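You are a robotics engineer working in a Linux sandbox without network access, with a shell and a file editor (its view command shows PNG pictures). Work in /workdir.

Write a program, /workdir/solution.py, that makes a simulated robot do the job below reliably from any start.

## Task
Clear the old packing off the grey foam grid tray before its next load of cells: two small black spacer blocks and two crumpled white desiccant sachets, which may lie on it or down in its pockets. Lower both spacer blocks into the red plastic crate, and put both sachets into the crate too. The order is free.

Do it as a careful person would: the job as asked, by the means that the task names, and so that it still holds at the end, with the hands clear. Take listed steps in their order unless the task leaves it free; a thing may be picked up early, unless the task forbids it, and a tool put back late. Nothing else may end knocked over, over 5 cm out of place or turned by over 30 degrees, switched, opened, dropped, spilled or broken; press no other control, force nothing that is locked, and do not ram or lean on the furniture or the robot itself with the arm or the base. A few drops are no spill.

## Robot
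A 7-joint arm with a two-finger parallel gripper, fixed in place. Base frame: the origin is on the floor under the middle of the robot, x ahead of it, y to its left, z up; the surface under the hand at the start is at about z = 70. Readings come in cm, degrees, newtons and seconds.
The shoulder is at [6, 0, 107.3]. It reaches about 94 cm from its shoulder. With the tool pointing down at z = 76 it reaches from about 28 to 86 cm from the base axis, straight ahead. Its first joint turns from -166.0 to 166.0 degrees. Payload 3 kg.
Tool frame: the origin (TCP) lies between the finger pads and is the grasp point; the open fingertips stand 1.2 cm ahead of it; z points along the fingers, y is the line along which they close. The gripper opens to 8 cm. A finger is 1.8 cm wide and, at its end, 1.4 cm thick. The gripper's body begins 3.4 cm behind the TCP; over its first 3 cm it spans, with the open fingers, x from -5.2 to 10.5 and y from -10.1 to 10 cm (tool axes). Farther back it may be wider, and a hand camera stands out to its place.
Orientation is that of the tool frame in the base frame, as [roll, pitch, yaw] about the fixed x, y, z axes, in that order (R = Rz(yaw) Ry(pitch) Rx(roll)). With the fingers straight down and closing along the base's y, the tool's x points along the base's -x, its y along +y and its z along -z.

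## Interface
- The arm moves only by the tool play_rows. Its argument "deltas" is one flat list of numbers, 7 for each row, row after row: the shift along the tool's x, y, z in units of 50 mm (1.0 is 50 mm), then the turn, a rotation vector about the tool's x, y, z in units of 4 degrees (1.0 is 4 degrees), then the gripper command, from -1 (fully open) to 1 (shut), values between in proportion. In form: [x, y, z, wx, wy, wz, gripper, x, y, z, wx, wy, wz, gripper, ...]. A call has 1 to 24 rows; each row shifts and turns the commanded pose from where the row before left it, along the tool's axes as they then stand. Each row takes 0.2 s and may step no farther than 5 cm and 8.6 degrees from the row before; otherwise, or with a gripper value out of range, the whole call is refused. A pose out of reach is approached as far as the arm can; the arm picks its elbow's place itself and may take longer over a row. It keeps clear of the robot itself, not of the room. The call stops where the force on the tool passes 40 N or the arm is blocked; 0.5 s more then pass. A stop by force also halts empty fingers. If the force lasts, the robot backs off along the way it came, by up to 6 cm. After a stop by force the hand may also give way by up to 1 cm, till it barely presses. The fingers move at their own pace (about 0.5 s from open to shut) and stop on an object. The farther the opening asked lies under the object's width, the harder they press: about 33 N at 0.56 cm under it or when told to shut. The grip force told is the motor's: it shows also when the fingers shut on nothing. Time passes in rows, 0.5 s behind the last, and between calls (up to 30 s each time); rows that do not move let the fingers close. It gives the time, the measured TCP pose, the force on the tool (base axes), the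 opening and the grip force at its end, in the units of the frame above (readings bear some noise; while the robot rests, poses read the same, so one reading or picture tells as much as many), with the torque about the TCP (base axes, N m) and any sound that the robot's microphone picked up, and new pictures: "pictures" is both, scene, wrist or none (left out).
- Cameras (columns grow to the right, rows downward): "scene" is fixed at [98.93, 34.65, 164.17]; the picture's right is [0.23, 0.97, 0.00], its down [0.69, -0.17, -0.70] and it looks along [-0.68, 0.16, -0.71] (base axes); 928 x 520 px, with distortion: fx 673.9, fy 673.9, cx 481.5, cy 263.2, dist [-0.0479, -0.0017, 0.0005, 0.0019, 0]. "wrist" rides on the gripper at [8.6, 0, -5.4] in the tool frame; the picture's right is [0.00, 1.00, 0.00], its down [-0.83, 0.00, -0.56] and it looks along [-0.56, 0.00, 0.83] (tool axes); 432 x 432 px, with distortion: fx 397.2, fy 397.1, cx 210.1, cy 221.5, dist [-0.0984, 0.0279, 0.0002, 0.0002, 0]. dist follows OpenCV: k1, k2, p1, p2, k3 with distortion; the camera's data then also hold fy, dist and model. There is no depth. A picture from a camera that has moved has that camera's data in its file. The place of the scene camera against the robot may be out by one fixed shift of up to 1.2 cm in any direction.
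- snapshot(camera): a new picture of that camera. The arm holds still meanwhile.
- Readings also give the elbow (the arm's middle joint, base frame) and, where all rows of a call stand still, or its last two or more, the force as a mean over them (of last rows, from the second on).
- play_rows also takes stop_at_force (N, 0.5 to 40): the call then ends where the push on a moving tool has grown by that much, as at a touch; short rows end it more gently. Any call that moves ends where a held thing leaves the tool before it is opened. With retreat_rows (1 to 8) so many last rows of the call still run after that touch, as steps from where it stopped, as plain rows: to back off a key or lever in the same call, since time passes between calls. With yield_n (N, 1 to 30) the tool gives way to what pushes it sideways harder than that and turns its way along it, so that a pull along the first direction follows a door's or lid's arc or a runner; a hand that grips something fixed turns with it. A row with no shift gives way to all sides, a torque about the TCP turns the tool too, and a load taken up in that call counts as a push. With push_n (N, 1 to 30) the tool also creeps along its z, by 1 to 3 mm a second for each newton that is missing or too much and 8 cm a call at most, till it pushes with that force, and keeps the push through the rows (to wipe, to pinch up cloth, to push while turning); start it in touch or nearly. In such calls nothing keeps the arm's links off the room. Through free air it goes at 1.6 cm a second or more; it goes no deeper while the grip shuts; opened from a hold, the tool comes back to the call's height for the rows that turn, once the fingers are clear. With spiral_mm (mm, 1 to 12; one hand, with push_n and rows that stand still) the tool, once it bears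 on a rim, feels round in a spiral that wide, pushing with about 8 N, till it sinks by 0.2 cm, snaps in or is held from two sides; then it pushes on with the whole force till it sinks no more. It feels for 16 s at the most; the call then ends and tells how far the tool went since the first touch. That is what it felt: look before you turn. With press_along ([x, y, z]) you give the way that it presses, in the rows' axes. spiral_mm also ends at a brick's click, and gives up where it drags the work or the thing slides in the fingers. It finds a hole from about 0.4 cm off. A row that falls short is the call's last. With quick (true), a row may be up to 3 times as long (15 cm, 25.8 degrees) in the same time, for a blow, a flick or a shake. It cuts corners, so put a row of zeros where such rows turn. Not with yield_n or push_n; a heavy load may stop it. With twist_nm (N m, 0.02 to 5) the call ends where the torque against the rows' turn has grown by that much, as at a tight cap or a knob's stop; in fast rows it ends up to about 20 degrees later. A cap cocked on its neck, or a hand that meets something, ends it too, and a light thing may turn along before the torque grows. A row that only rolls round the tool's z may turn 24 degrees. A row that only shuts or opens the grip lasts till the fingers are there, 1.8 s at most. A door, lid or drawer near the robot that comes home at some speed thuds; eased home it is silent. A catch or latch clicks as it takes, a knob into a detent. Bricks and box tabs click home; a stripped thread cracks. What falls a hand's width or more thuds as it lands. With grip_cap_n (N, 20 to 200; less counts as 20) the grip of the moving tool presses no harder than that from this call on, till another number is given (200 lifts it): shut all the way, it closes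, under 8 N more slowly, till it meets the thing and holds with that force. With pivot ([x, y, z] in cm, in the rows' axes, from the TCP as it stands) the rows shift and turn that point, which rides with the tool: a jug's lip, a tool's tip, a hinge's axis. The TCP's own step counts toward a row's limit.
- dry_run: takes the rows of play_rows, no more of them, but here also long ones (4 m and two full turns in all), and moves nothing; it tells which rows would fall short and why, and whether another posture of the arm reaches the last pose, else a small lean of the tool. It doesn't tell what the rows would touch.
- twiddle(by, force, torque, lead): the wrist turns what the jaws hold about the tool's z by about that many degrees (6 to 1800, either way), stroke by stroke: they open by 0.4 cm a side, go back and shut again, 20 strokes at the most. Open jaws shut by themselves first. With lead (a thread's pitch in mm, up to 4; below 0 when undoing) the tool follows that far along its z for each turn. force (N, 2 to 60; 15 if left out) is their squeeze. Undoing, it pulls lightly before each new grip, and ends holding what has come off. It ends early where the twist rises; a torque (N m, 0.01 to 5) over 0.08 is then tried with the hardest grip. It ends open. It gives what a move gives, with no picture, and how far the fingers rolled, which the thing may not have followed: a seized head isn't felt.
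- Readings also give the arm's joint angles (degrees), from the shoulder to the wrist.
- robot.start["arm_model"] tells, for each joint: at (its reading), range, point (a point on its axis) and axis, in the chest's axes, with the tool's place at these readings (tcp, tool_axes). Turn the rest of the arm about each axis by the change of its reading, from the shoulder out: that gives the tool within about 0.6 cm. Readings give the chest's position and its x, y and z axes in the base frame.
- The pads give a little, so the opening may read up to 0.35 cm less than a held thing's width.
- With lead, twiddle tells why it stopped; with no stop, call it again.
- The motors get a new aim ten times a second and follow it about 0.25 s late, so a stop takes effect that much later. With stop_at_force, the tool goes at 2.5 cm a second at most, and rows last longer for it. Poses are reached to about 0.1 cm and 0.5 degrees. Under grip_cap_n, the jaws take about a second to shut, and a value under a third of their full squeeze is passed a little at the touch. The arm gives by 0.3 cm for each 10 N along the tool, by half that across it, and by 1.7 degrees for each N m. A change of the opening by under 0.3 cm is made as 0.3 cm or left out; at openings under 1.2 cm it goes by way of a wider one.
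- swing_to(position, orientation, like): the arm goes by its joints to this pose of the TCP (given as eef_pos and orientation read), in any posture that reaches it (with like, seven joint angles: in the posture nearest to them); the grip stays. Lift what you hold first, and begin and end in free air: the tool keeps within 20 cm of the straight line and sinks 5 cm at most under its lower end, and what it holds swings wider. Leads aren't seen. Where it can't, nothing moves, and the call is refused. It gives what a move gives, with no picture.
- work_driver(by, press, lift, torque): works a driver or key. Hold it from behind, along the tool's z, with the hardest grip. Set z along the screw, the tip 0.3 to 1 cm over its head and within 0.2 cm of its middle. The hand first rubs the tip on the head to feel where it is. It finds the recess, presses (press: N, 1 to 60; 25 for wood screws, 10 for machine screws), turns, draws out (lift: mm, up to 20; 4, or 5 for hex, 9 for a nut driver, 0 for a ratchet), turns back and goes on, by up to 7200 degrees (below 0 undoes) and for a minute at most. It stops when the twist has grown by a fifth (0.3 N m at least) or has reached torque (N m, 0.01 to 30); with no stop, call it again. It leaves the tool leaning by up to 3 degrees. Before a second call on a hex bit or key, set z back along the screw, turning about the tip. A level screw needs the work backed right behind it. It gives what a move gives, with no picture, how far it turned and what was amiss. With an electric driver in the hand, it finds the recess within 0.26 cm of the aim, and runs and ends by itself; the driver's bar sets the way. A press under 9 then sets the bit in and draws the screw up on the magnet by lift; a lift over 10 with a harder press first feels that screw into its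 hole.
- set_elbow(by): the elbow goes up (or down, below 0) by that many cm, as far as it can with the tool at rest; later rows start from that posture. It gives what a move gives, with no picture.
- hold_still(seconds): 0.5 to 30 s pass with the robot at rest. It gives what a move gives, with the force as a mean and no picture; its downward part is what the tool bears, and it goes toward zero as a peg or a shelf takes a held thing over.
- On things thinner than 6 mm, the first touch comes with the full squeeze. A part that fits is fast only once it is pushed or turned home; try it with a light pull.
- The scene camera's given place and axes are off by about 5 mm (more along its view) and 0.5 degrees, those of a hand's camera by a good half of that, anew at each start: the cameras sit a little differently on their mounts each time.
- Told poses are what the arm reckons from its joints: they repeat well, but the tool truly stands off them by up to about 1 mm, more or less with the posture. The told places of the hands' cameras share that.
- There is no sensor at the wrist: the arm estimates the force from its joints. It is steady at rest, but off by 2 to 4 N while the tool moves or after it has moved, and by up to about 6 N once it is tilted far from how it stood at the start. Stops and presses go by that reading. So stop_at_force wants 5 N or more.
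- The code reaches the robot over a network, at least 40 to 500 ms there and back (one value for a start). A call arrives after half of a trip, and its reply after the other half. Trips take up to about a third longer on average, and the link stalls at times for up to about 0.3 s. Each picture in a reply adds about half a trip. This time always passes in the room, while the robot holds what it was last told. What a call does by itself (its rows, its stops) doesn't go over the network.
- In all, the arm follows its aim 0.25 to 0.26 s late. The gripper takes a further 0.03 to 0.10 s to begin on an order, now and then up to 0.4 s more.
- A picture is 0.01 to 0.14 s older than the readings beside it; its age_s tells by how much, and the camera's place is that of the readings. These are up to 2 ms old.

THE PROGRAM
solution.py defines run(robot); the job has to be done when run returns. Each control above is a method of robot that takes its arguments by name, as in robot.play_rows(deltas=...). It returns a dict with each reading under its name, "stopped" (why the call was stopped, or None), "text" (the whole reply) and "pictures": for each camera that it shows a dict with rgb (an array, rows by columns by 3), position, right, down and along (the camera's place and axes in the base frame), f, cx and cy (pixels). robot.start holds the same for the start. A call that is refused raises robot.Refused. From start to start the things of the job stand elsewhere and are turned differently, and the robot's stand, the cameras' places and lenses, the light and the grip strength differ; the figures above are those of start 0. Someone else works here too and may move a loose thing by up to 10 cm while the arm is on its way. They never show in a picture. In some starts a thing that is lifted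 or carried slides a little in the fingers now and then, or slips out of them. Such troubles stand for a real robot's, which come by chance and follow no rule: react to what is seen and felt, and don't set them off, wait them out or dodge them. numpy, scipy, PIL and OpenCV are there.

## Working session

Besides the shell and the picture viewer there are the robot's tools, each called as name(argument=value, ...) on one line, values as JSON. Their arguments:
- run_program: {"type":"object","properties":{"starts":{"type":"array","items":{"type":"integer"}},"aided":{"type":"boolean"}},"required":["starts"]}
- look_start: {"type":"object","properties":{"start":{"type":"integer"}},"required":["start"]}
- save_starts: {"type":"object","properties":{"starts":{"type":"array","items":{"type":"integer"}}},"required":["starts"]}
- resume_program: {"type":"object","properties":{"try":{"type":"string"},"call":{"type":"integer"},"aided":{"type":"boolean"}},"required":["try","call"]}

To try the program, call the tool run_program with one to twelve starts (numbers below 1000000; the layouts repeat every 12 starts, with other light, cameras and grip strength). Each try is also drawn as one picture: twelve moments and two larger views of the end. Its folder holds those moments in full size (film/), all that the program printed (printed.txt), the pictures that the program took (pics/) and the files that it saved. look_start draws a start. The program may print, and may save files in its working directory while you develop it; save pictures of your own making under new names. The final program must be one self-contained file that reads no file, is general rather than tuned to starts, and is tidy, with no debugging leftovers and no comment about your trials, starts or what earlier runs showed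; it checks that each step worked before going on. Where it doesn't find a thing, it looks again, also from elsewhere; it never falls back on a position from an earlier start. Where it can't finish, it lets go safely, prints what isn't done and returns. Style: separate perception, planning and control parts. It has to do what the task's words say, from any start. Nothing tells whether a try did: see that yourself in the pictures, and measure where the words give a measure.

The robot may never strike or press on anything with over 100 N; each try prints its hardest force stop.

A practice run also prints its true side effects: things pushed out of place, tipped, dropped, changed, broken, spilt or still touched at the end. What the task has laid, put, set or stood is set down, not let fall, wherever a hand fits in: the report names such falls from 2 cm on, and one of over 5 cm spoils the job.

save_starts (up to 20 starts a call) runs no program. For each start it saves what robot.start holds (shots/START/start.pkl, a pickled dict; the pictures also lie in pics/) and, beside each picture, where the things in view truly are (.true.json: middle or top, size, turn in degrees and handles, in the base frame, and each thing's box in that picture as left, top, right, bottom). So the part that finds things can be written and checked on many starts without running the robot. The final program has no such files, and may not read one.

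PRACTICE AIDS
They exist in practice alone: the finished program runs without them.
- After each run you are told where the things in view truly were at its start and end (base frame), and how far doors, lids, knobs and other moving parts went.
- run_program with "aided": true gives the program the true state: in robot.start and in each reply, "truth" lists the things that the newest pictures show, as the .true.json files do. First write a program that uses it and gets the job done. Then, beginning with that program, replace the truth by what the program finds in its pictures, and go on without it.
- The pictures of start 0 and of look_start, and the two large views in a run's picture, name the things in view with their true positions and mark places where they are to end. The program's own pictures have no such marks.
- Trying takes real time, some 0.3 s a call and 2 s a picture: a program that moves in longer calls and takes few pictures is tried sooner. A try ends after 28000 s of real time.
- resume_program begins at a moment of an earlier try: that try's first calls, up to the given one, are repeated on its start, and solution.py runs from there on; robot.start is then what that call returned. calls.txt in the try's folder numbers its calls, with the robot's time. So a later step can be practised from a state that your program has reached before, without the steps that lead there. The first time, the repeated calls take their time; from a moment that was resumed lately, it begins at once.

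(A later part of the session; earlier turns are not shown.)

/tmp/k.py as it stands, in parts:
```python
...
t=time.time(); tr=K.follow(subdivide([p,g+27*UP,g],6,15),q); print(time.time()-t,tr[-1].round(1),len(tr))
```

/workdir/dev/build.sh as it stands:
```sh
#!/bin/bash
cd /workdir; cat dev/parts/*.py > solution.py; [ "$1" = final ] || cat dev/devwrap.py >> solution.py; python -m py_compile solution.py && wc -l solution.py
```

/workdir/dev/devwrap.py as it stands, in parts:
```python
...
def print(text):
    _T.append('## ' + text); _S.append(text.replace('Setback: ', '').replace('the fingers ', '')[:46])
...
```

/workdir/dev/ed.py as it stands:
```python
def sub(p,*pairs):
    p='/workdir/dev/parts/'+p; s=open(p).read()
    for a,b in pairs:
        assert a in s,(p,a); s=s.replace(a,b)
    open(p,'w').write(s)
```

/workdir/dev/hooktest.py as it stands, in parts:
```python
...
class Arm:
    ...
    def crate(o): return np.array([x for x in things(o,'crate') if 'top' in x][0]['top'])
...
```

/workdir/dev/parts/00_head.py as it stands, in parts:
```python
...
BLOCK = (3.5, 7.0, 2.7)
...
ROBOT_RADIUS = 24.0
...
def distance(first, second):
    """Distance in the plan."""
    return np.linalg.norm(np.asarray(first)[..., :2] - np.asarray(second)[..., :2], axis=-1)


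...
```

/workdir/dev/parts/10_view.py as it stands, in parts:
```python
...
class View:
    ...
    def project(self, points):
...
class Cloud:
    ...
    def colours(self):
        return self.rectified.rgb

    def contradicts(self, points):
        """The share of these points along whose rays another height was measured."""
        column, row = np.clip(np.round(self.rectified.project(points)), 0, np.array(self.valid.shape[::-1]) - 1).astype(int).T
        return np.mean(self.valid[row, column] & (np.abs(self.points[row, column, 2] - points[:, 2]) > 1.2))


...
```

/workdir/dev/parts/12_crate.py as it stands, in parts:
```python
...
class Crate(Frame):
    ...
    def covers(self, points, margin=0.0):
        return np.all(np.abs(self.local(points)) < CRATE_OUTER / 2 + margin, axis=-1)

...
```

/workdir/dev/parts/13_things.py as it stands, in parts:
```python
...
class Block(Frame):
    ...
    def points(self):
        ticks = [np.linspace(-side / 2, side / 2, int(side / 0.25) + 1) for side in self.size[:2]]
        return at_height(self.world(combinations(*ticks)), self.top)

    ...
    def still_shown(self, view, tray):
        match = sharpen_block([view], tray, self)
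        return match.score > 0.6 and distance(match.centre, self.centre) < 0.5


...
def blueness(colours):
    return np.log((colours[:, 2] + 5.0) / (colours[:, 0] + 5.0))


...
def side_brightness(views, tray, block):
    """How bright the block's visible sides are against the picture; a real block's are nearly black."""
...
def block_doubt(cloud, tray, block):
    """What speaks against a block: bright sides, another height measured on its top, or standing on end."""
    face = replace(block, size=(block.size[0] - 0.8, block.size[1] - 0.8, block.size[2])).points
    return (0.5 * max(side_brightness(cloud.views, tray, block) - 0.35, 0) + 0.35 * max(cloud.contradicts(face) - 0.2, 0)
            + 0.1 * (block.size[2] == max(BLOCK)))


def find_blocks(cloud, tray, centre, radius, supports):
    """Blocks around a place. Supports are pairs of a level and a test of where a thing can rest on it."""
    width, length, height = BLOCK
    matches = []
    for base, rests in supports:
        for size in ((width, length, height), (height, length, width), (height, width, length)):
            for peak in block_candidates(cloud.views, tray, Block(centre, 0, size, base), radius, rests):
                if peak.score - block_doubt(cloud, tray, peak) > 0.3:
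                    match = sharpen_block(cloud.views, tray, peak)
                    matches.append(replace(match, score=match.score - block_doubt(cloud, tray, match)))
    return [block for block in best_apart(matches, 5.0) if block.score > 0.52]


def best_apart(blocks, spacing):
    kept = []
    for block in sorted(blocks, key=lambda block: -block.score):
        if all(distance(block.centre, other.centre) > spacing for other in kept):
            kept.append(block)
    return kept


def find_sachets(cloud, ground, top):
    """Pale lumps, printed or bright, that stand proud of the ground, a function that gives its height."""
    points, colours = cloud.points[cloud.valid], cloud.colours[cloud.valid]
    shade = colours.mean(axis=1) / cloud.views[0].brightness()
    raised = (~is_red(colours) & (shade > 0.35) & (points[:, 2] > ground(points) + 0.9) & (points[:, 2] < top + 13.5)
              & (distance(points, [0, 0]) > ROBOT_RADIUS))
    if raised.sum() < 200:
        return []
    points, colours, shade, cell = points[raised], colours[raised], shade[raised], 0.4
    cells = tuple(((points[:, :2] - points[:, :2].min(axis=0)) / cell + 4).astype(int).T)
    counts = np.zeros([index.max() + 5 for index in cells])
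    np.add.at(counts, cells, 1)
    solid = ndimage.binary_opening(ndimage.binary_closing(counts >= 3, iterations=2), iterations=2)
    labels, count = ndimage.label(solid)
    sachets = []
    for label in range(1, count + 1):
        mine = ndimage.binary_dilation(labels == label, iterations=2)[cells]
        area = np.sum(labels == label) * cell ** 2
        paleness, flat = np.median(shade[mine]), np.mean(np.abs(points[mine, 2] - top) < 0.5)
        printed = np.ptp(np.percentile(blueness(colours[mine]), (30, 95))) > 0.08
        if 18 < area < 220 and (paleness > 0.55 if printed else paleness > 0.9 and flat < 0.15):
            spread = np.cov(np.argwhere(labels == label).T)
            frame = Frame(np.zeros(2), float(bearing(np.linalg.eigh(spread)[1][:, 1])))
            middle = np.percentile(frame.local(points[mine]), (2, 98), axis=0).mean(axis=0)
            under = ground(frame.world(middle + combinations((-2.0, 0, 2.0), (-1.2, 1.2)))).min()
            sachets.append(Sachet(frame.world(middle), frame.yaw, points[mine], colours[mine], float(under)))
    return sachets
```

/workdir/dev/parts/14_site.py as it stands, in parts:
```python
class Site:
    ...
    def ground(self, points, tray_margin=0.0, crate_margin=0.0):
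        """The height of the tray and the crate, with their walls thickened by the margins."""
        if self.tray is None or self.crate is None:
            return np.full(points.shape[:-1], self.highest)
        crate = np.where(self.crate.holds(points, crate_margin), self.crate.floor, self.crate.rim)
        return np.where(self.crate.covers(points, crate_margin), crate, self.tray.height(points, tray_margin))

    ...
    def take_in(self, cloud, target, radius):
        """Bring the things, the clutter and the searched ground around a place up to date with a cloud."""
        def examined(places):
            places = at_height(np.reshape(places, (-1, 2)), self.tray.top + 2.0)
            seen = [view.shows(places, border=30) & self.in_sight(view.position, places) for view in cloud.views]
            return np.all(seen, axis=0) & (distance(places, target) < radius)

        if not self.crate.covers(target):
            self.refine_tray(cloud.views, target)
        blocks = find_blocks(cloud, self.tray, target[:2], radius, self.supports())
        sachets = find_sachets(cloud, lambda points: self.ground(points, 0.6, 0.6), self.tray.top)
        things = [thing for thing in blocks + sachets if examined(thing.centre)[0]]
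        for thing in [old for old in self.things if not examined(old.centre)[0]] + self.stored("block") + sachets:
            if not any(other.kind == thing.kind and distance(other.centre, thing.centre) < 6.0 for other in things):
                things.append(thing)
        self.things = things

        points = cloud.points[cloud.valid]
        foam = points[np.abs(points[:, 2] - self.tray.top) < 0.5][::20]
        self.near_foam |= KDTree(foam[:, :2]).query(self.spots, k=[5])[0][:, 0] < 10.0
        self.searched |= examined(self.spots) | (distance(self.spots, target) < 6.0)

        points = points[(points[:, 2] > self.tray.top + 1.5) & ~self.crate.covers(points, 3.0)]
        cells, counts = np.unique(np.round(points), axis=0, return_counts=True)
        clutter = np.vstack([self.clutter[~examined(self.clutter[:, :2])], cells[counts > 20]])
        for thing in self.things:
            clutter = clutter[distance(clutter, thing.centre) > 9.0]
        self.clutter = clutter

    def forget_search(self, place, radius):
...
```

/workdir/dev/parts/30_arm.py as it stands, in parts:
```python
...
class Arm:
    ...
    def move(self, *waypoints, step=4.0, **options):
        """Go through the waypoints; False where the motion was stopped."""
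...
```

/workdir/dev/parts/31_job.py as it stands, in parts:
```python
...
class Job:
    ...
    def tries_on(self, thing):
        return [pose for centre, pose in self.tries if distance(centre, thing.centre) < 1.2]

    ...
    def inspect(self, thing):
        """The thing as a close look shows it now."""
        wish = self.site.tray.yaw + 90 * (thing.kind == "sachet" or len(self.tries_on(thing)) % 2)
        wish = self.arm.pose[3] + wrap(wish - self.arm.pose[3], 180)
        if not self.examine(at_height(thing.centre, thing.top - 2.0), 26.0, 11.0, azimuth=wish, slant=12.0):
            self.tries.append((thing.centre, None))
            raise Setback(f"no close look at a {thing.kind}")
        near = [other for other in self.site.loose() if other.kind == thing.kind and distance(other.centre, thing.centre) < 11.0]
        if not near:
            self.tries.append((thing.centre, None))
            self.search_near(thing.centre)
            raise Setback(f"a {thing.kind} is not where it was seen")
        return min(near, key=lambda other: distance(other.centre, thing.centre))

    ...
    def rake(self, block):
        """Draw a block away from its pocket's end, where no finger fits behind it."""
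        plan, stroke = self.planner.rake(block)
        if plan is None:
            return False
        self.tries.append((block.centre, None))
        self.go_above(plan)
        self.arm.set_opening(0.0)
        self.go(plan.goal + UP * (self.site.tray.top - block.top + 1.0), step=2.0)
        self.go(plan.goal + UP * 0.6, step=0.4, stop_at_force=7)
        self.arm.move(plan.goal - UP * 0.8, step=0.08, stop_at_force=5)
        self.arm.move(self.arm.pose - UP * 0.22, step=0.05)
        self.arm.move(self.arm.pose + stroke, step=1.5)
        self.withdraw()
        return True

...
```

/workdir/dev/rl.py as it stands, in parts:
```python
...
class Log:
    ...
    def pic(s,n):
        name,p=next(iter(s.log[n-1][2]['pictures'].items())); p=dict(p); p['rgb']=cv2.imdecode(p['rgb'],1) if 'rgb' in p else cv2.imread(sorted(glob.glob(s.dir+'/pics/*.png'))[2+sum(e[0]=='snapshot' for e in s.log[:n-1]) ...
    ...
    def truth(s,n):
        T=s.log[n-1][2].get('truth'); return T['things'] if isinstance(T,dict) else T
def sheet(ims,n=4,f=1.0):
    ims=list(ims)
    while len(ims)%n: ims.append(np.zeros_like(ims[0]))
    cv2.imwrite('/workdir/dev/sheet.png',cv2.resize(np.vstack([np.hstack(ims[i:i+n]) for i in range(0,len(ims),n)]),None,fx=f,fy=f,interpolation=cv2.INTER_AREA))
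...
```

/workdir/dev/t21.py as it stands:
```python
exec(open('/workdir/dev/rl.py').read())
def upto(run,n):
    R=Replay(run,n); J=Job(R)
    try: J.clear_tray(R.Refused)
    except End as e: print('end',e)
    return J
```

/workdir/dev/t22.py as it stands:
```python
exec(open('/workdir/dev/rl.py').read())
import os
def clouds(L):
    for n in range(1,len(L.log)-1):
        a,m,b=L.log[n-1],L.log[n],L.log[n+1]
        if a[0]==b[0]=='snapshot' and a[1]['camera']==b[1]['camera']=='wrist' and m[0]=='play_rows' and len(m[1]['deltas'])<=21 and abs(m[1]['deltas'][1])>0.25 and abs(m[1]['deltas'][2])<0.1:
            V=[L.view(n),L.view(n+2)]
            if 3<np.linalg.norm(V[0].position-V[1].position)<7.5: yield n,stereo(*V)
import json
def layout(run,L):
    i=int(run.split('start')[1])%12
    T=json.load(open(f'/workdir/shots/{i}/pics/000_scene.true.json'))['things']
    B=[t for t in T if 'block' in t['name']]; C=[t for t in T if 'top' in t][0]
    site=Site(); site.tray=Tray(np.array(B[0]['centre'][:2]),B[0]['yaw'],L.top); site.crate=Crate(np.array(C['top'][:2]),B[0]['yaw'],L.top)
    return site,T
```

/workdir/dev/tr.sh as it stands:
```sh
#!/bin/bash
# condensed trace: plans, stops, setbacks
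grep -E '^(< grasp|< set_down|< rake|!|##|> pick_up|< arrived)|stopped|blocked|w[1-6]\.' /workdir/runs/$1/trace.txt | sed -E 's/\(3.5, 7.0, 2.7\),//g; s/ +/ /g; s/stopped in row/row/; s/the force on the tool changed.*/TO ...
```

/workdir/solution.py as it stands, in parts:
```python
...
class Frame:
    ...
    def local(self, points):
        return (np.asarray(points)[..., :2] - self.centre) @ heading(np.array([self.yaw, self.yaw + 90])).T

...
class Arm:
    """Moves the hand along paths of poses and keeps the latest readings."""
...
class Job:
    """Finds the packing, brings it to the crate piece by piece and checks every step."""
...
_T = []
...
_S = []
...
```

View /workdir/dev/sheet.png

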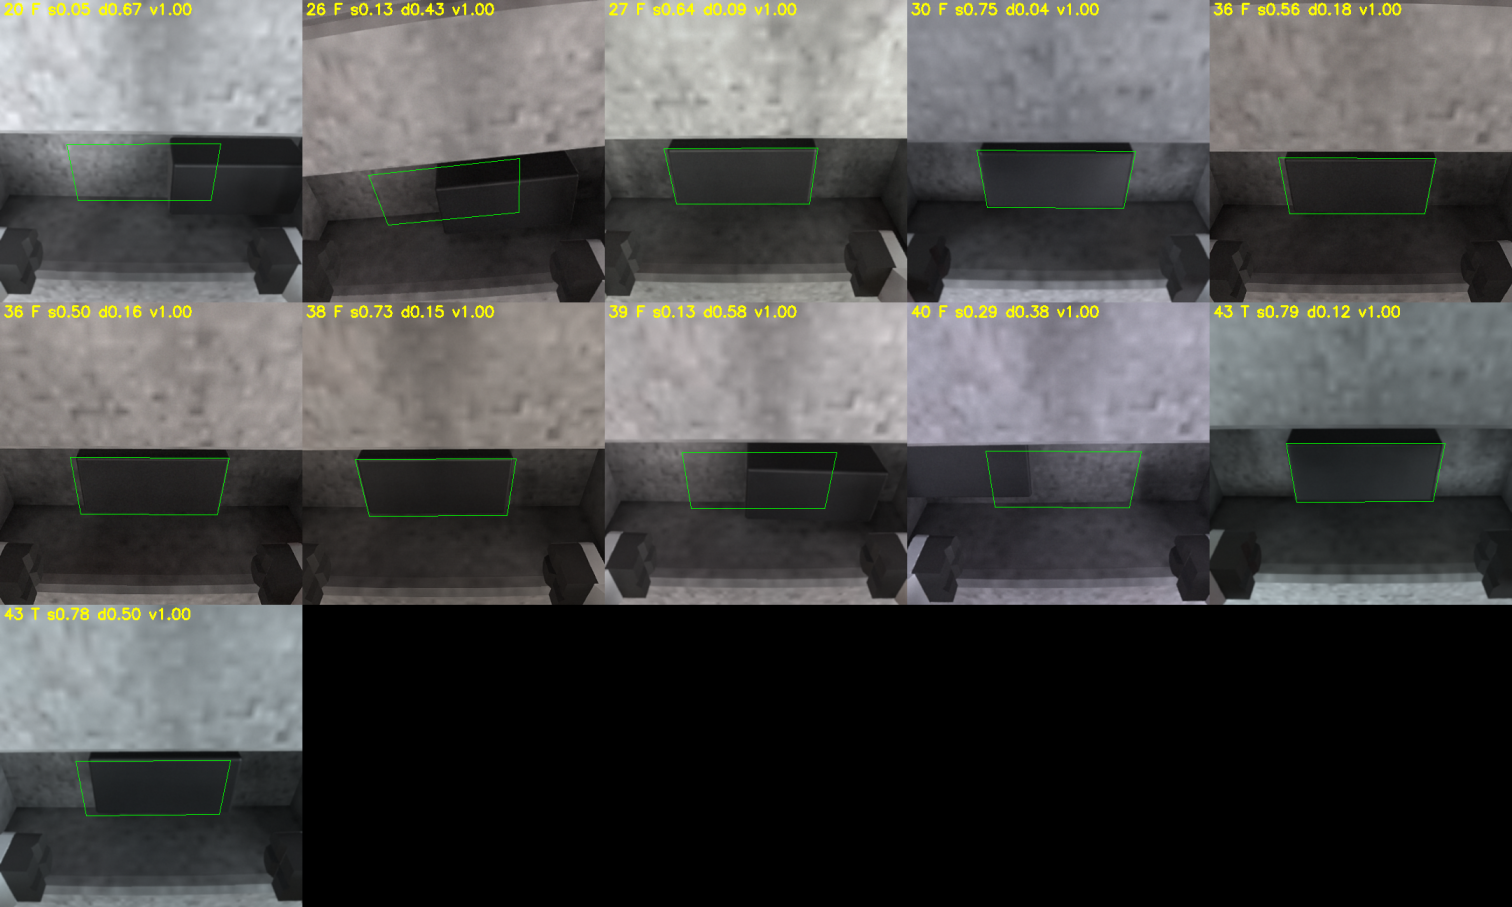

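```bash
cd /workdir; python - <<'E'
exec(open('dev/ed.py').read())
sub('10_view.py',
('''    def contradicts(self, points):
        """The share of these points along whose rays another height was measured."""
        column, row = np.clip(np.round(self.rectified.project(points)), 0, np.array(self.valid.shape[::-1]) - 1).astype(int).T
        return np.mean(self.valid[row, column] & (np.abs(self.points[row, column, 2] - points[:, 2]) > 1.2))
''','''    def rise(self, points):
        """How far above these points the surface measured along their rays lies; zero where none was."""
        pixels = np.round(self.rectified.project(points)).astype(int)
        inside = np.clip(pixels, 0, np.array(self.valid.shape[::-1]) - 1)
        column, row = inside.T
        measured = self.valid[row, column] & np.all(pixels == inside, axis=1)
        return measured * (self.points[row, column, 2] - points[:, 2])
'''))
sub('13_things.py',
('''    return (0.5 * max(side_brightness(cloud.views, tray, block) - 0.35, 0) + 0.35 * max(cloud.contradicts(face) - 0.2, 0)
            + 0.1 * (block.size[2] == max(BLOCK)))
''','''    bright = max(side_brightness(cloud.views, tray, block) - 0.35, 0)
    uneven = max(np.mean(np.abs(cloud.rise(face)) > 1.2) - 0.2, 0)
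    return 0.5 * bright + 0.35 * uneven + 0.1 * (block.size[2] == max(BLOCK))
'''),
("return match.score > 0.6 and distance(match.centre, self.centre) < 0.5","return match.score > 0.42 and distance(match.centre, self.centre) < 0.4"),
("    return [block for block in best_apart(matches, 5.0) if block.score > 0.52]\n",
 "    return [block for block in best_apart(matches, 5.0)\n            if block.score > 0.52 and distance(block.centre, [0, 0]) > ROBOT_RADIUS + 8.0]\n"),
('''        printed = np.ptp(np.percentile(blueness(colours[mine]), (30, 95))) > 0.08
        if 18 < area < 220 and (paleness > 0.55 if printed else paleness > 0.9 and flat < 0.15):
''','''        paper, ink = np.percentile(blueness(colours[mine]), (30, 95))
        white = abs(paper) < 0.3 and (paleness > 0.55 if ink - paper > 0.08 else paleness > 0.9 and flat < 0.15)
        if white and 18 < area < 220:
'''))
sub('14_site.py',
('''        points = points[(points[:, 2] > self.tray.top + 1.5) & ~self.crate.covers(points, 3.0)]
        cells, counts = np.unique(np.round(points), axis=0, return_counts=True)
        clutter = np.vstack([self.clutter[~examined(self.clutter[:, :2])], cells[counts > 20]])
        for thing in self.things:
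            clutter = clutter[distance(clutter, thing.centre) > 9.0]
        self.clutter = clutter
''','''        self.clutter = self.clutter[~examined(self.clutter[:, :2]) & (cloud.rise(self.clutter) > -2.0)]
        self._add_clutter(points)

    def _add_clutter(self, points):
        """Note whatever else of some size stands up from the tray."""
        raised = (points[:, 2] > self.tray.top + 1.5) & (points[:, 2] < self.highest + 3.0)
        cells, counts = np.unique(np.round(points[raised & ~self.crate.covers(points, 3.0)]), axis=0, return_counts=True)
        clutter = np.unique(np.vstack([self.clutter, cells[counts > 20]]), axis=0)
        for thing in self.things:
            clutter = clutter[distance(clutter, thing.centre) > 9.0]
        self.clutter = clutter[KDTree(clutter).query_ball_point(clutter, 3.0, return_length=True) >= 10]
'''))
sub('31_job.py',
('(thing.kind == "sachet" or len(self.tries_on(thing)) % 2)','(thing.kind == "sachet" or len(self.tries_on(thing)) % 4 in (1, 2))'),
("self.arm.move(self.arm.pose + stroke, step=1.5)","self.arm.move(self.arm.pose + stroke, step=0.5, stop_at_force=18)"))
E
cat > dev/t25.py <<'E'
exec(open('/workdir/dev/t22.py').read())
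for run in sys.argv[1:]:
    L=Log(run); site,T=layout(run,L); out=[]
    for n,c in clouds(L):
        for s in find_sachets(c,lambda p:site.ground(p,.6,.6),L.top): out.append(np.percentile(blueness(s.colours),30))
        site._add_clutter(c.points[c.valid][:0]); c.rise(site.clutter)
    print(run,len(out),round(min(out),2),round(max(out),2))
E
python dev/t25.py 023_start3{2,3,4,5,6,7} & python dev/t25.py 023_start{38,39,40,41,42,43}; wait
```

```text
023_start32 9 -0.12 0.01
023_start33 8 0.07 0.11
023_start34 8 -0.01 0.02
023_start35 8 -0.04 0.01
023_start36 8 -0.05 -0.01
023_start37 9 -0.1 -0.06
023_start38 8 -0.08 -0.04
023_start39 8 -0.02 0.03
023_start40 8 0.05 0.12
023_start41 8 -0.16 -0.11
023_start42 8 -0.02 0.07
023_start43 8 0.07 0.13
```

```bash
cd /workdir; sed -i 's/abs(paper) < 0.3 /abs(paper) < 0.35 /' dev/parts/13_things.py; cat dev/hooktest.py | head -60; sed -n '50,56p' runs/006_start10/calls.txt | cut -c1-200; ls runs/007_start10 runs/006_start10/film
```

```text
import numpy as np, pickle
from scipy.spatial.transform import Rotation as Rot

def down(az, lean=0.0):
    """az: azimuth (deg) of the tool's -x; lean>0 tips the fingers toward az"""
    return (Rot.from_euler('z',az,degrees=True)*Rot.from_euler('y',-lean,degrees=True)).as_matrix()@np.diag([-1.,1,-1])
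class Arm:
    def __init__(s,robot):
        s.r=robot; s.take(robot.start); s.grip=-1; s.log=[]
    def take(s,o):
        s.o=o; s.p=np.array(o['eef_pos'],float); s.R=Rot.from_euler('xyz',o['orientation'],degrees=True).as_matrix(); return o
    def rows(s,p,R,step=4.0,turn=7.0):
        rv=Rot.from_matrix(s.R.T@R).as_rotvec(); d=np.asarray(p)-s.p
        n=int(max(1,np.ceil(np.linalg.norm(d)/step),np.ceil(np.degrees(np.linalg.norm(rv))/turn)))
        out=[]
        for i in range(n):
            Ri=s.R@Rot.from_rotvec(rv*i/n).as_matrix()
            out.append([*(Ri.T@d/n/5),*(np.degrees(rv)/n/4),s.grip])
        return out
    def go(s,p,R=None,step=4.0,pictures='none',tag='',**k):
        R=s.R if R is None else R
        rows=s.rows(p,R,step)
        for i in range(0,len(rows),24):
            last=i+24>=len(rows)
            o=s.take(s.r.play_rows(deltas=[float(x) for r in rows[i:i+24] for x in r],**k))
            if o['stopped']: break
        e=np.degrees(Rot.from_matrix(s.R.T@R).magnitude())
        print(tag,'t',o['t'],'go',np.round(p,2),'err',np.round(s.p-p,2),round(e,2),'F',o['contact_force'],'w',o['grip_width'],o['gripper_force'],'q',o['joint angles'],o['stopped'])
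        return o
    def set(s,g,n=3,**k):
        s.grip=g
        o=s.take(s.r.play_rows(deltas=[0,0,0,0,0,0,g]*n,**k))
        print('grip',g,'t',o['t'],o['eef_pos'],o['grip_width'],o['gripper_force'],o['contact_force'],o['stopped'])
        return o
    def snap(s,cam='wrist',tag=''):
        o=s.r.snapshot(camera=cam)
        s.log.append(dict(tag=tag,cam=cam,pic=o['pictures'][cam],p=s.p,R=s.R,truth=o.get('truth'),w=s.o['grip_width']))
        return o
    def save(s):
        pickle.dump(s.log,open('log.pkl','wb'))
CAM=np.array([8.6,0,-5.4]); AL=np.array([-0.5636,0,0.826])
def view(target,az,lean,dist):
    R=down(az,lean); return np.asarray(target)-R@(CAM+AL*dist),R
def things(o,name):
    t=o['truth']; t=t['things'] if isinstance(t,dict) else t
    return [x for x in t if name in x['name']]
SH=np.array([6,0,107.3])
def j7(p,az): return np.degrees(np.arctan2(p[1],p[0]-6))-az
def travel(a,p,az,lean=0,step=3.0,tag='travel',**k):
    """with explicit unwrapped azimuth"""
    n=int(max(1,np.ceil(abs(az-a.az)/150)))
    p0=a.p.copy(); az0=a.az; l0=a.lean
    for i in range(1,n+1):
        f=i/n
        o=a.go(p0+(np.asarray(p)-p0)*f,down(az0+(az-az0)*f,l0+(lean-l0)*f),step=step,tag=tag,**k)
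        if o['stopped']: break
    a.az=az0+(az-az0)*f; a.lean=lean
    return o
def near(o,name,p):
    t=[x for x in things(o,name) if 'centre' in x]
50 73.3 s play_rows
51 75.1 s play_rows
52 75.2 s snapshot
53 76.7 s play_rows
54 76.8 s snapshot
55 77.0 s snapshot
56 78.1 s play_rows
runs/006_start10/film:
00_0s.png
01_9s.png
02_14s.png
03_30s.png
04_41s.png
05_53s.png
06_59s.png
07_69s.png
08_77s.png
09_89s.png
10_95s.png
11_100s.png

runs/007_start10:
calls.txt
film
film.png
log.pkl
pics
printed.txt
solution.py
```

```bash
cd /workdir; cat > dev/devsab.py <<'E'

# ---- practice only: lose the load on purpose, to exercise the recovery
_KINDS = %KINDS%
_plain_set_down, _plain_play = Job.set_down, Arm._play
_st = dict(left=None, armed=None, calls=0)
def _sab_set_down(self):
    if _st['left'] is None:
        _st['rng'] = np.random.default_rng(int(self.start['pictures']['scene']['f'] * 1000)); _st['left'] = list(_KINDS)
    if self.load.kind in _st['left']:
        _st['left'].remove(self.load.kind)
        _st['armed'] = (self.load.kind, self.site.crate, self.arm.pose.copy(), _st['rng'].random(), _st['rng'].random() < (0.0 if self.load.kind == 'block' else 0.6))
        _st['calls'] = 0
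    try: return _plain_set_down(self)
    finally: _st['armed'] = None
def _sab_play(self, rows, azimuth, **o):
    if _st['armed'] and np.abs(np.array(rows)[:, :3]).sum() > 0:
        kind, crate, p0, u, in_lift = _st['armed']; _st['calls'] += 1
        if in_lift or _st['calls'] == 2:
            rows = np.array(rows); way = np.cumsum(np.linalg.norm(rows[:, :3], axis=1)) * 5
            k = int(np.searchsorted(way, u * (way[-1] if in_lift else 13.0)))
            rows = np.vstack([rows[:k + 1], np.zeros((4, 7))]); rows[k:, 6] = -1; rows[-1:, 6] = -1
            _st['armed'] = None
            _plain_play(self, rows[-24:] if len(rows) <= 24 else rows[:24], azimuth)
            _S.append(f"DROP {kind} {np.round(crate.local(self.pose))} z{self.pose[2]:.0f}"); _T.append(f"## DROP {kind} at {np.round(self.pose)}")
            self.stopped = 'the held thing left the tool'
            return False
    return _plain_play(self, rows, azimuth, **o)
Job.set_down, Arm._play = _sab_set_down, _sab_play
E
cat > dev/sab.sh <<'E'
#!/bin/bash
cd /workdir; dev/build.sh >/dev/null; sed "s/%KINDS%/$1/" dev/devsab.py >> solution.py; python -m py_compile solution.py && wc -l solution.py
E
chmod +x dev/sab.sh; cp -r dev/parts dev/bak/parts_023b; dev/sab.sh "['block','sachet']"
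```

```text
1546 solution.py
```

run_program(starts=[0,1,2,3,5,7,10,11], aided=true)

```text
start 0: the program ran to its end; ended at 424 s after 234 calls; force stops 0; side effects: none; picture: runs/024_start0/film.png
truly, at the start (base frame, cm): spacer block middle [19.0, 60.7, 75.7], turned 45.0 degrees; reject crate top [47.4, 75.0, 81.3], turned 135.0 degrees; spacer block middle [48.5, 31.2, 75.7], turned 45.0 degrees; desiccant sachet middle [32.7, 37.9, 82.2], turned 45.0 degrees; desiccant sachet middle [4.3, 65.9, 82.9], turned 45.0 degrees
truly, at the end (base frame, cm): spacer block middle [47.9, 65.9, 84.8], turned -134.0 degrees; reject crate top [47.2, 75.1, 81.3], turned 135.0 degrees; spacer block middle [42.7, 72.5, 82.6], turned 42.0 degrees; desiccant sachet middle [38.9, 79.2, 84.8], turned -48.0 degrees; desiccant sachet middle [55.4, 72.5, 86.3], turned 151.0 degrees; reject crate middle [47.2, 75.1, 88.6], turned 135.0 degrees
1x DROP block [-18.   3.] z101; 1x a block slipped out of the fingers; 2x a block was moved; 1x DROP sachet [-37. -16.] z93; 1x a sachet slipped out of the fingers; 1x Done: both spacer blocks and both sachets are

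start 1: the program ran to its end; ended at 334 s after 181 calls; force stops 0; side effects: none; picture: runs/024_start1/film.png
truly, at the start (base frame, cm): spacer block middle [26.8, 33.8, 75.7], turned 45.0 degrees; reject crate top [55.2, 48.1, 81.3], turned 135.0 degrees; spacer block middle [56.3, 4.3, 75.7], turned 45.0 degrees; desiccant sachet middle [40.4, 11.0, 82.2], turned 45.0 degrees; desiccant sachet middle [12.1, 39.0, 82.9], turned 45.0 degrees
truly, at the end (base frame, cm): spacer block middle [45.3, 47.6, 82.6], turned 45.0 degrees; reject crate top [55.1, 48.2, 81.3], turned 135.0 degrees; spacer block middle [62.2, 38.1, 82.6], turned 45.0 degrees; desiccant sachet middle [60.6, 52.3, 84.8], turned -41.0 degrees; desiccant sachet middle [48.1, 56.9, 86.3], turned 59.0 degrees; reject crate middle [55.1, 48.2, 88.6], turned 135.0 degrees; foam grid tray middle [57.6, 64.7, 75.0], turned 45.0 degrees
1x DROP block [-20. -29.] z101; 1x a block slipped out of the fingers; 1x DROP sachet [-37.  24.] z97; 1x a sachet slipped out of the fingers; 1x Done: both spacer blocks and both sachets are

start 2: the program ran to its end; ended at 352 s after 194 calls; force stops 0; side effects: spacer was dropped, not set down; spacer block was let fall 24 cm into its place; picture: runs/024_start2/film.png
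truly, at the start (base frame, cm): spacer block middle [27.3, 45.4, 75.7], turned 45.0 degrees; reject crate top [55.6, 59.6, 81.3], turned 135.0 degrees; spacer block middle [56.7, 15.9, 75.7], turned 45.0 degrees; desiccant sachet middle [40.9, 22.5, 82.2], turned 45.0 degrees; desiccant sachet middle [12.6, 50.5, 82.9], turned 45.0 degrees
truly, at the end (base frame, cm): spacer block middle [36.4, 53.5, 75.7], turned 45.0 degrees; spacer block middle [45.9, 66.7, 82.6], turned 135.0 degrees; desiccant sachet middle [55.2, 66.1, 84.8], turned 131.0 degrees; desiccant sachet middle [52.1, 54.7, 86.3], turned 146.0 degrees; reject crate middle [55.6, 59.6, 88.6], turned 135.0 degrees; foam grid tray middle [58.1, 76.2, 75.0], turned 45.0 degrees
1x DROP block [-18.   9.] z101; 1x a block slipped out of the fingers; 4x no room to grasp a block; 1x DROP sachet [-37.  24.] z94; 1x a sachet slipped out of the fingers; 1x Not done: 1 block(s) not seen in the crate.

start 3: the program ran to its end; ended at 344 s after 200 calls; force stops 0; side effects: spacer was dropped, not set down; spacer block was let fall 22 cm into its place; picture: runs/024_start3/film.png
truly, at the start (base frame, cm): spacer block middle [21.3, 56.6, 75.7], turned 45.0 degrees; reject crate top [49.7, 70.8, 81.3], turned 135.0 degrees; spacer block middle [50.7, 27.1, 75.7], turned 45.0 degrees; desiccant sachet middle [34.9, 33.8, 82.2], turned 45.0 degrees; desiccant sachet middle [6.6, 61.8, 82.9], turned 45.0 degrees
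truly, at the end (base frame, cm): spacer block middle [31.6, 65.2, 77.9], turned 27.0 degrees; reject crate top [49.6, 70.9, 81.3], turned 135.0 degrees; spacer block middle [49.6, 61.1, 82.6], turned 45.0 degrees; desiccant sachet middle [52.6, 72.1, 84.0], turned 128.0 degrees; desiccant sachet middle [57.8, 62.4, 84.8], turned 56.0 degrees; reject crate middle [49.6, 70.9, 88.6], turned 135.0 degrees; foam grid tray middle [52.1, 87.5, 75.0], turned 45.0 degrees
1x DROP block [-18.   3.] z101; 1x a block slipped out of the fingers; 4x no room to grasp a block; 1x DROP sachet [-26. -14.] z103; 1x a sachet slipped out of the fingers; 1x Not done: 1 block(s) not seen in the crate.

start 5: the program ran to its end; ended at 416 s after 216 calls; force stops 0; side effects: sachet on the floor; spacer was dropped, not set down; spacer block was let fall 23 cm into its place; picture: runs/024_start5/film.png
truly, at the start (base frame, cm): spacer block middle [20.6, 41.8, 75.7], turned 45.0 degrees; reject crate top [49.0, 56.1, 81.3], turned 135.0 degrees; spacer block middle [50.1, 12.3, 75.7], turned 45.0 degrees; desiccant sachet middle [34.3, 19.0, 82.2], turned 45.0 degrees; desiccant sachet middle [6.0, 47.0, 82.9], turned 45.0 degrees; reject crate middle [49.0, 56.1, 88.6], turned 135.0 degrees
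truly, at the end (base frame, cm): spacer block middle [33.3, 49.0, 75.7], turned -135.0 degrees; reject crate top [49.0, 56.1, 81.3], turned 135.0 degrees; spacer block middle [49.2, 65.6, 82.6], turned 45.0 degrees; desiccant sachet middle [48.9, 45.4, 85.6], turned 135.0 degrees; desiccant sachet middle [-6.5, 45.8, 2.7], turned -22.0 degrees; reject crate middle [49.0, 56.1, 88.6], turned 135.0 degrees
1x DROP block [-21.   6.] z101; 1x a block slipped out of the fingers; 1x no room to grasp a block; 1x DROP sachet [-37.  24.] z104; 1x a sachet slipped out of the fingers; 1x Not done: 1 block(s) not seen in the crate.; 1x Not done: 1 sachet(s) not seen in the crate.

start 7: the program ran to its end; ended at 452 s after 255 calls; force stops 3, the hardest at 40 N; side effects: sachet was dropped, not set down; desiccant sachet was let fall 25 cm into its place; picture: runs/024_start7/film.png
truly, at the start (base frame, cm): spacer block middle [36.7, 43.7, 75.7], turned 45.0 degrees; reject crate top [65.1, 58.0, 81.3], turned 135.0 degrees; spacer block middle [66.2, 14.3, 75.7], turned 45.0 degrees; desiccant sachet middle [50.3, 20.9, 82.2], turned 45.0 degrees; desiccant sachet middle [22.0, 48.9, 82.9], turned 45.0 degrees
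truly, at the end (base frame, cm): spacer block middle [64.7, 48.1, 82.6], turned 45.0 degrees; reject crate top [64.9, 58.2, 81.3], turned 135.0 degrees; spacer block middle [55.2, 58.0, 82.6], turned 52.0 degrees; desiccant sachet middle [53.3, 29.0, 77.9], turned 55.0 degrees; desiccant sachet middle [62.1, 52.5, 86.4], turned 141.0 degrees; reject crate middle [64.9, 58.2, 88.6], turned 135.0 degrees
1x DROP block [-26. -28.] z101; 1x a block slipped out of the fingers; 1x DROP sachet [-30. -14.] z103; 1x a sachet slipped out of the fingers; 5x shut to 0.0 cm on a sachet; 2x did not get round a sachet; 1x Not done: 1 sachet(s) not seen in the crate.

start 10: the program ran to its end; ended at 430 s after 240 calls; force stops 0; side effects: spacer was dropped, not set down; spacer block was let fall 24 cm into its place; picture: runs/024_start10/film.png
truly, at the start (base frame, cm): spacer block middle [29.6, 36.0, 75.7], turned 45.0 degrees; reject crate top [58.0, 50.2, 81.3], turned 135.0 degrees; spacer block middle [59.1, 6.5, 75.7], turned 45.0 degrees; desiccant sachet middle [43.3, 13.1, 82.2], turned 45.0 degrees; desiccant sachet middle [14.9, 41.1, 82.9], turned 45.0 degrees
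truly, at the end (base frame, cm): spacer block middle [42.9, 43.2, 76.1], turned 136.0 degrees; reject crate top [57.9, 50.3, 81.3], turned 135.0 degrees; spacer block middle [58.5, 59.7, 82.6], turned 45.0 degrees; desiccant sachet middle [51.3, 47.7, 85.6], turned -66.0 degrees; desiccant sachet middle [67.9, 43.8, 86.3], turned -123.0 degrees; reject crate middle [57.9, 50.3, 88.6], turned 135.0 degrees; foam grid tray middle [60.4, 66.8, 75.0], turned 45.0 degrees
1x a block was moved; 6x no room to grasp a block; 1x a block is not where it was seen; 1x DROP block [-21.   6.] z101; 1x a block slipped out of the fingers; 1x DROP sachet [-37.  24.] z101; 1x a sachet slipped out of the fingers; 1x Not done: 1 block(s) not seen in the crate.

start 11: the program ran to its end; ended at 411 s after 215 calls; force stops 3, the hardest at 40 N; side effects: desiccant sachet was let fall 3 cm into its place; picture: runs/024_start11/film.png
truly, at the start (base frame, cm): spacer block middle [40.6, 10.0, 75.7], turned 0.0 degrees; reject crate top [70.7, 0.0, 81.3], turned 90.0 degrees; spacer block middle [40.6, -31.7, 75.7], turned 0.0 degrees; desiccant sachet middle [34.1, -15.8, 82.2], turned 0.0 degrees; desiccant sachet middle [33.8, 24.0, 82.9], turned 0.0 degrees; reject crate middle [70.7, 0.0, 88.6], turned 90.0 degrees
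truly, at the end (base frame, cm): spacer block middle [63.9, 6.7, 82.6], turned 0.0 degrees; reject crate top [70.7, 0.1, 81.3], turned 90.0 degrees; spacer block middle [77.4, -2.6, 82.6], turned 0.0 degrees; desiccant sachet middle [63.2, -7.2, 85.6], turned 89.0 degrees; desiccant sachet middle [72.4, 12.4, 85.0], turned 12.0 degrees; reject crate middle [70.7, 0.1, 88.6], turned 90.0 degrees; foam grid tray middle [84.1, 10.0, 75.0], turned 0.0 degrees
1x DROP block [-24. -29.] z101; 2x a block slipped out of the fingers; 1x shut to 4.88 cm on a block; 1x shut to 4.86 cm on a block; 1x DROP sachet [-26.  24.] z107; 1x a sachet slipped out of the fingers; 1x Done: both spacer blocks and both sachets are
```

```bash
cd /workdir; dev/tr.sh 024_start7 | sed -n '/DROP sachet/,$p' | cut -c1-110 | head -50; python - <<'E'
exec(open('/workdir/dev/t21.py').read())
L=Log('024_start7')
ns=[n+1 for n,e in enumerate(L.log) if e[0]=='snapshot' and n>112 and e[1]['camera']=='wrist']; print(ns)
sheet([L.pic(n)['rgb'][...,::-1].copy() for n in ns[:12]],4,0.85)
print([t for t in L.truth(ns[3]) if 'sachet' in t['name']])
E
```

```text
## DROP sachet at [ 54. 26. 103. 148. -0. 0.]
! set_down: a sachet slipped out of the fingers
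## Setback: a sachet slipped out of the fingers
> pick_up(Sachet([52.2 28.8],119,top 81.6))
< grasp = Plan([ 52.6 28.1 81.5 135.4 0. 0. ],8.0,z 104.3) 
 146 t260.4 n12 [52.52, 28.16, 81.5] [136. -0.] w0.0 row 10: LEFT
! pick_up: the fingers shut to 0.0 cm on a sachet
## Setback: the fingers shut to 0.0 cm on a sachet
> pick_up(Sachet([52.8 28.3],135,top 81.6))
< grasp = Plan([ 52.5 28.3 77.4 239. 8. 0. ],8.0,z 104.3) 
 159 t282.1 n11 {12} [52.58, 28.42, 80.83] [-121. 8.] w7.99 row 8: TOUCH
! pick_up: the fingers did not get round a sachet
## Setback: the fingers did not get round a sachet
> pick_up(Sachet([22.5 48.8],125,top 87.1))
< grasp = Plan([ 22.4 48.9 83.3 126.7 0. 0. ],8.0,z 104.3) 
 173 t306.6 n12 [22.36, 48.92, 83.22] [127. 0.] w4.18 
< set_down = Plan([ 62.6 52.2 89.2 224.9 0. 0. ],8.0,z 106.8) 
 175 t313.1 n19 [62.7, 52.21, 106.87] [-135. -0.] w3.63 
 178 t320.0 n17 {6} [62.63, 52.23, 87.82] [-135. -0.] w3.51 
< arrived_in_crate = True 
> pick_up(Sachet([51.9 28.7],134,top 81.4))
< grasp = Plan([ 51.9 28.6 81.5 -43.2 0. 0. ],8.0,z 104.3) 
 197 t355.7 n12 [51.75, 28.43, 81.63] [-43. 0.] w2.26 row 8: the force on the tool passed its limit at 40 N (t
! pick_up: the fingers shut to 0.0 cm on a sachet
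## Setback: the fingers shut to 0.0 cm on a sachet
> pick_up(Sachet([52. 28.7],137,top 83.3))
< grasp = Plan([50.9 28.2 77.4 34.9 0. 0. ],8.0,z 104.3) 
 210 t376.6 n11 {12} [50.82, 28.2, 80.09] [35. -0.] w7.99 row 9: TOUCH
! pick_up: the fingers did not get round a sachet
## Setback: the fingers did not get round a sachet
> pick_up(Sachet([52. 28.8],140,top 81.4))
< grasp = Plan([ 51. 29.5 81.5 -40.1 0. 0. ],8.0,z 104.3) 
! pick_up: the fingers shut to 0.0 cm on a sachet
## Setback: the fingers shut to 0.0 cm on a sachet
> pick_up(Sachet([52. 28.8],140,top 81.6))
< grasp = Plan([ 53. 27.7 81.5 -41.5 0. 0. ],8.0,z 104.3) 
 237 t419.9 n12 [52.89, 27.5, 81.73] [-41. -0.] w2.29 row 8: the force on the tool passed its limit at 40 N (t
! pick_up: the fingers shut to 0.0 cm on a sachet
## Setback: the fingers shut to 0.0 cm on a sachet
> pick_up(Sachet([52.1 28.6],138,top 82.3))
< grasp = Plan([ 51. 29.4 81.5 136. 0. 0. ],8.0,z 104.3) 
 252 t448.0 n12 [50.84, 29.35, 81.77] [136. -0.] w0.0 row 10: the force on the tool passed its limit at 40 N (
! pick_up: the fingers shut to 0.0 cm on a sachet
## Setback: the fingers shut to 0.0 cm on a sachet
## Not done: 1 sachet(s) not seen in the crate.
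[115, 117, 121, 131, 133, 137, 139, 143, 153, 155, 164, 166, 170, 183, 185, 189, 191, 204, 206, 215, 217, 229, 231, 244, 246]
[{'name': 'desiccant sachet', 'centre': [52.9, 28.9, 78.6], 'size': [7.5, 11.4, 8.6], 'yaw': 41.0, 'tilt': 33, 'foot_top_z': [72.9, 84.3]}, {'name': 'desiccant sachet', 'centre': [22.0, 49.0, 82.9], 'size': [7.1, 11.4, 10.0], 'yaw': 45.0, 'tilt': 0, 'foot_top_z': [77.9, 87.9]}]
```

View /workdir/dev/sheet.png

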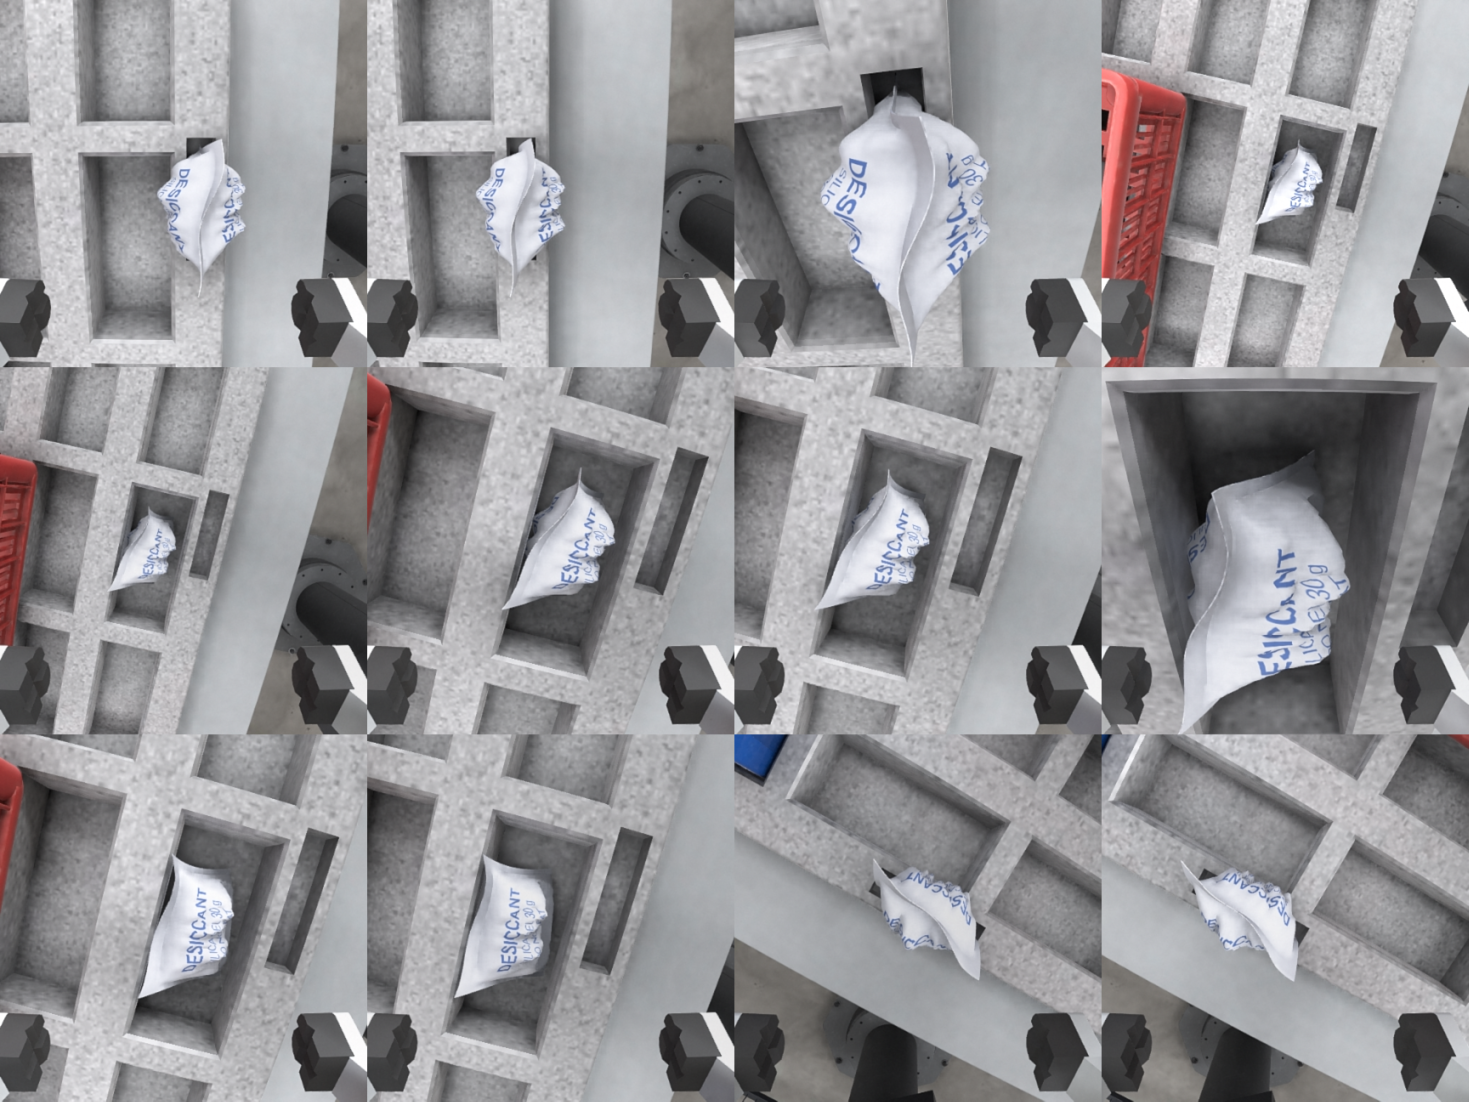

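```bash
cd /workdir; for s in 10 11; do echo == $s; grep -E '^(< grasp|< rake =.\[|!|> pick_up|## DROP|> search)|limit' runs/024_start$s/trace.txt | sed -E 's/\(3.5, 7.0, 2.7\),//g; s/ +/ /g; s/= None \[/[/; s/stopped in/ /; s/the force on.*/LIMIT/' | cut -c1-110 | head -34; done
```

```text
== 10
> search()
> search()
> pick_up(Block([59. 6.5],45,74.3,0.71))
< grasp = Plan([59. 6.3 76.8 44.2 0. 0. ],8.0,z 104.2) 
! pick_up: a block was moved
> pick_up(Block([59. 6.3],44,74.3,0.75))
< grasp = None 
< rake = [None,None] 
! pick_up: no room to grasp a block
> pick_up(Block([64.8 0.2],135,(2.7, 7.0, 3.5),74.3,0.56))
! pick_up: a block is not where it was seen
> pick_up(Block([29.6 35.9],45,74.3,0.76))
< grasp = Plan([ 29.5 35.8 76.8 224.2 0. 0. ],8.0,z 104.2) 
## DROP block at [ 39. 39. 101. 224. -0. -0.]
! set_down: a block slipped out of the fingers
> search()
> pick_up(Block([42.7 42.9],46,(2.7, 7.0, 3.5),74.3,0.63))
< grasp = None 
< rake = [None,None] 
! pick_up: no room to grasp a block
> pick_up(Sachet([15.2 41. ],127,top 87.2))
< grasp = Plan([ 15.2 40.9 83.4 125.7 0. 0. ],8.0,z 104.2) 
## DROP sachet at [ 15. 41. 101. 126. -0. -0.]
! set_down: a sachet slipped out of the fingers
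> search()
> pick_up(Sachet([15.3 40.7],122,top 87.3))
< grasp = Plan([ 15.2 40.7 83.6 125.6 0. 0. ],8.0,z 104.2) 
> pick_up(Sachet([42.6 14.9],173,top 86.5))
< grasp = Plan([ 43.2 12.8 81.9 -24.8 0. 0. ],8.0,z 104.2) 
> pick_up(Block([41.5 40.7],45,(2.7, 7.0, 3.5),74.3,0.68))
< grasp = None 
< rake = [None,None] 
! pick_up: no room to grasp a block
> pick_up(Block([42.6 42.8],45,(2.7, 7.0, 3.5),74.3,0.58))
== 11
> search()
> search()
> pick_up(Block([ 40.5 -31.5],0,74.3,0.75))
< grasp = Plan([ 40.6 -31.7 76.8 0. 0. 0. ],8.0,z 104.2) 
## DROP block at [ 47. -29. 101. -0. 1. -0.]
! set_down: a block slipped out of the fingers
> search()
> pick_up(Block([ 46.4 -29.9],0,80.0,0.83))
< grasp = Plan([ 46.3 -29.9 79.9 -90. 0. 0. ],5.9,z 104.2) 
 73 t132.8 n4 [46.68, -29.81, 79.96] [-90. 0.] w4.86 F[4.7, 0.1, -2.4]   row 1: LIMIT
! pick_up: the fingers shut to 4.88 cm on a block
> pick_up(Block([ 46.3 -29.9],0,80.0,0.87))
< grasp = Plan([ 46.3 -29.7 79.9 90. 0. 0. ],5.9,z 104.2) 
 90 t165.8 n4 [46.59, -29.7, 79.97] [90. -0.] w5.18 F[0.3, -1.3, -1.1]   row 1: LIMIT
 91 t166.8 n3 [46.54, -29.71, 79.99] [90. -0.] w4.86 F[-1.0, -0.9, 1.0]   row 1: LIMIT
! pick_up: the fingers shut to 4.86 cm on a block
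> pick_up(Block([40.7 10. ],0,74.3,0.77))
< grasp = Plan([ 40.5 10.1 76.8 180. 0. 0. ],8.0,z 104.2) 
! set_down: a block slipped out of the fingers
> pick_up(Sachet([33.9 23.3],81,top 87.2))
< grasp = Plan([34. 24. 83.4 86.3 0. 0. ],8.0,z 104.2) 
## DROP sachet at [ 44. 24. 107. 87. -0. 0.]
! set_down: a sachet slipped out of the fingers
> search()
> pick_up(Sachet([39.6 26.7],110,top 83.8))
< grasp = Plan([39.9 26.2 81.4 95.6 0. 0. ],8.0,z 104.2) 
> pick_up(Sachet([ 34.2 -17.9],-177,top 84.7))
< grasp = Plan([ 34.1 -16.2 81.7 89.6 0. 0. ],8.0,z 104.2) 
> pick_up(Block([ 46.3 -29.7],0,80.0,0.87))
< grasp = Plan([ 46.3 -29.7 81.5 0. 0. 0. ],8.0,z 104.2) 
< rake = [None,None] 
```

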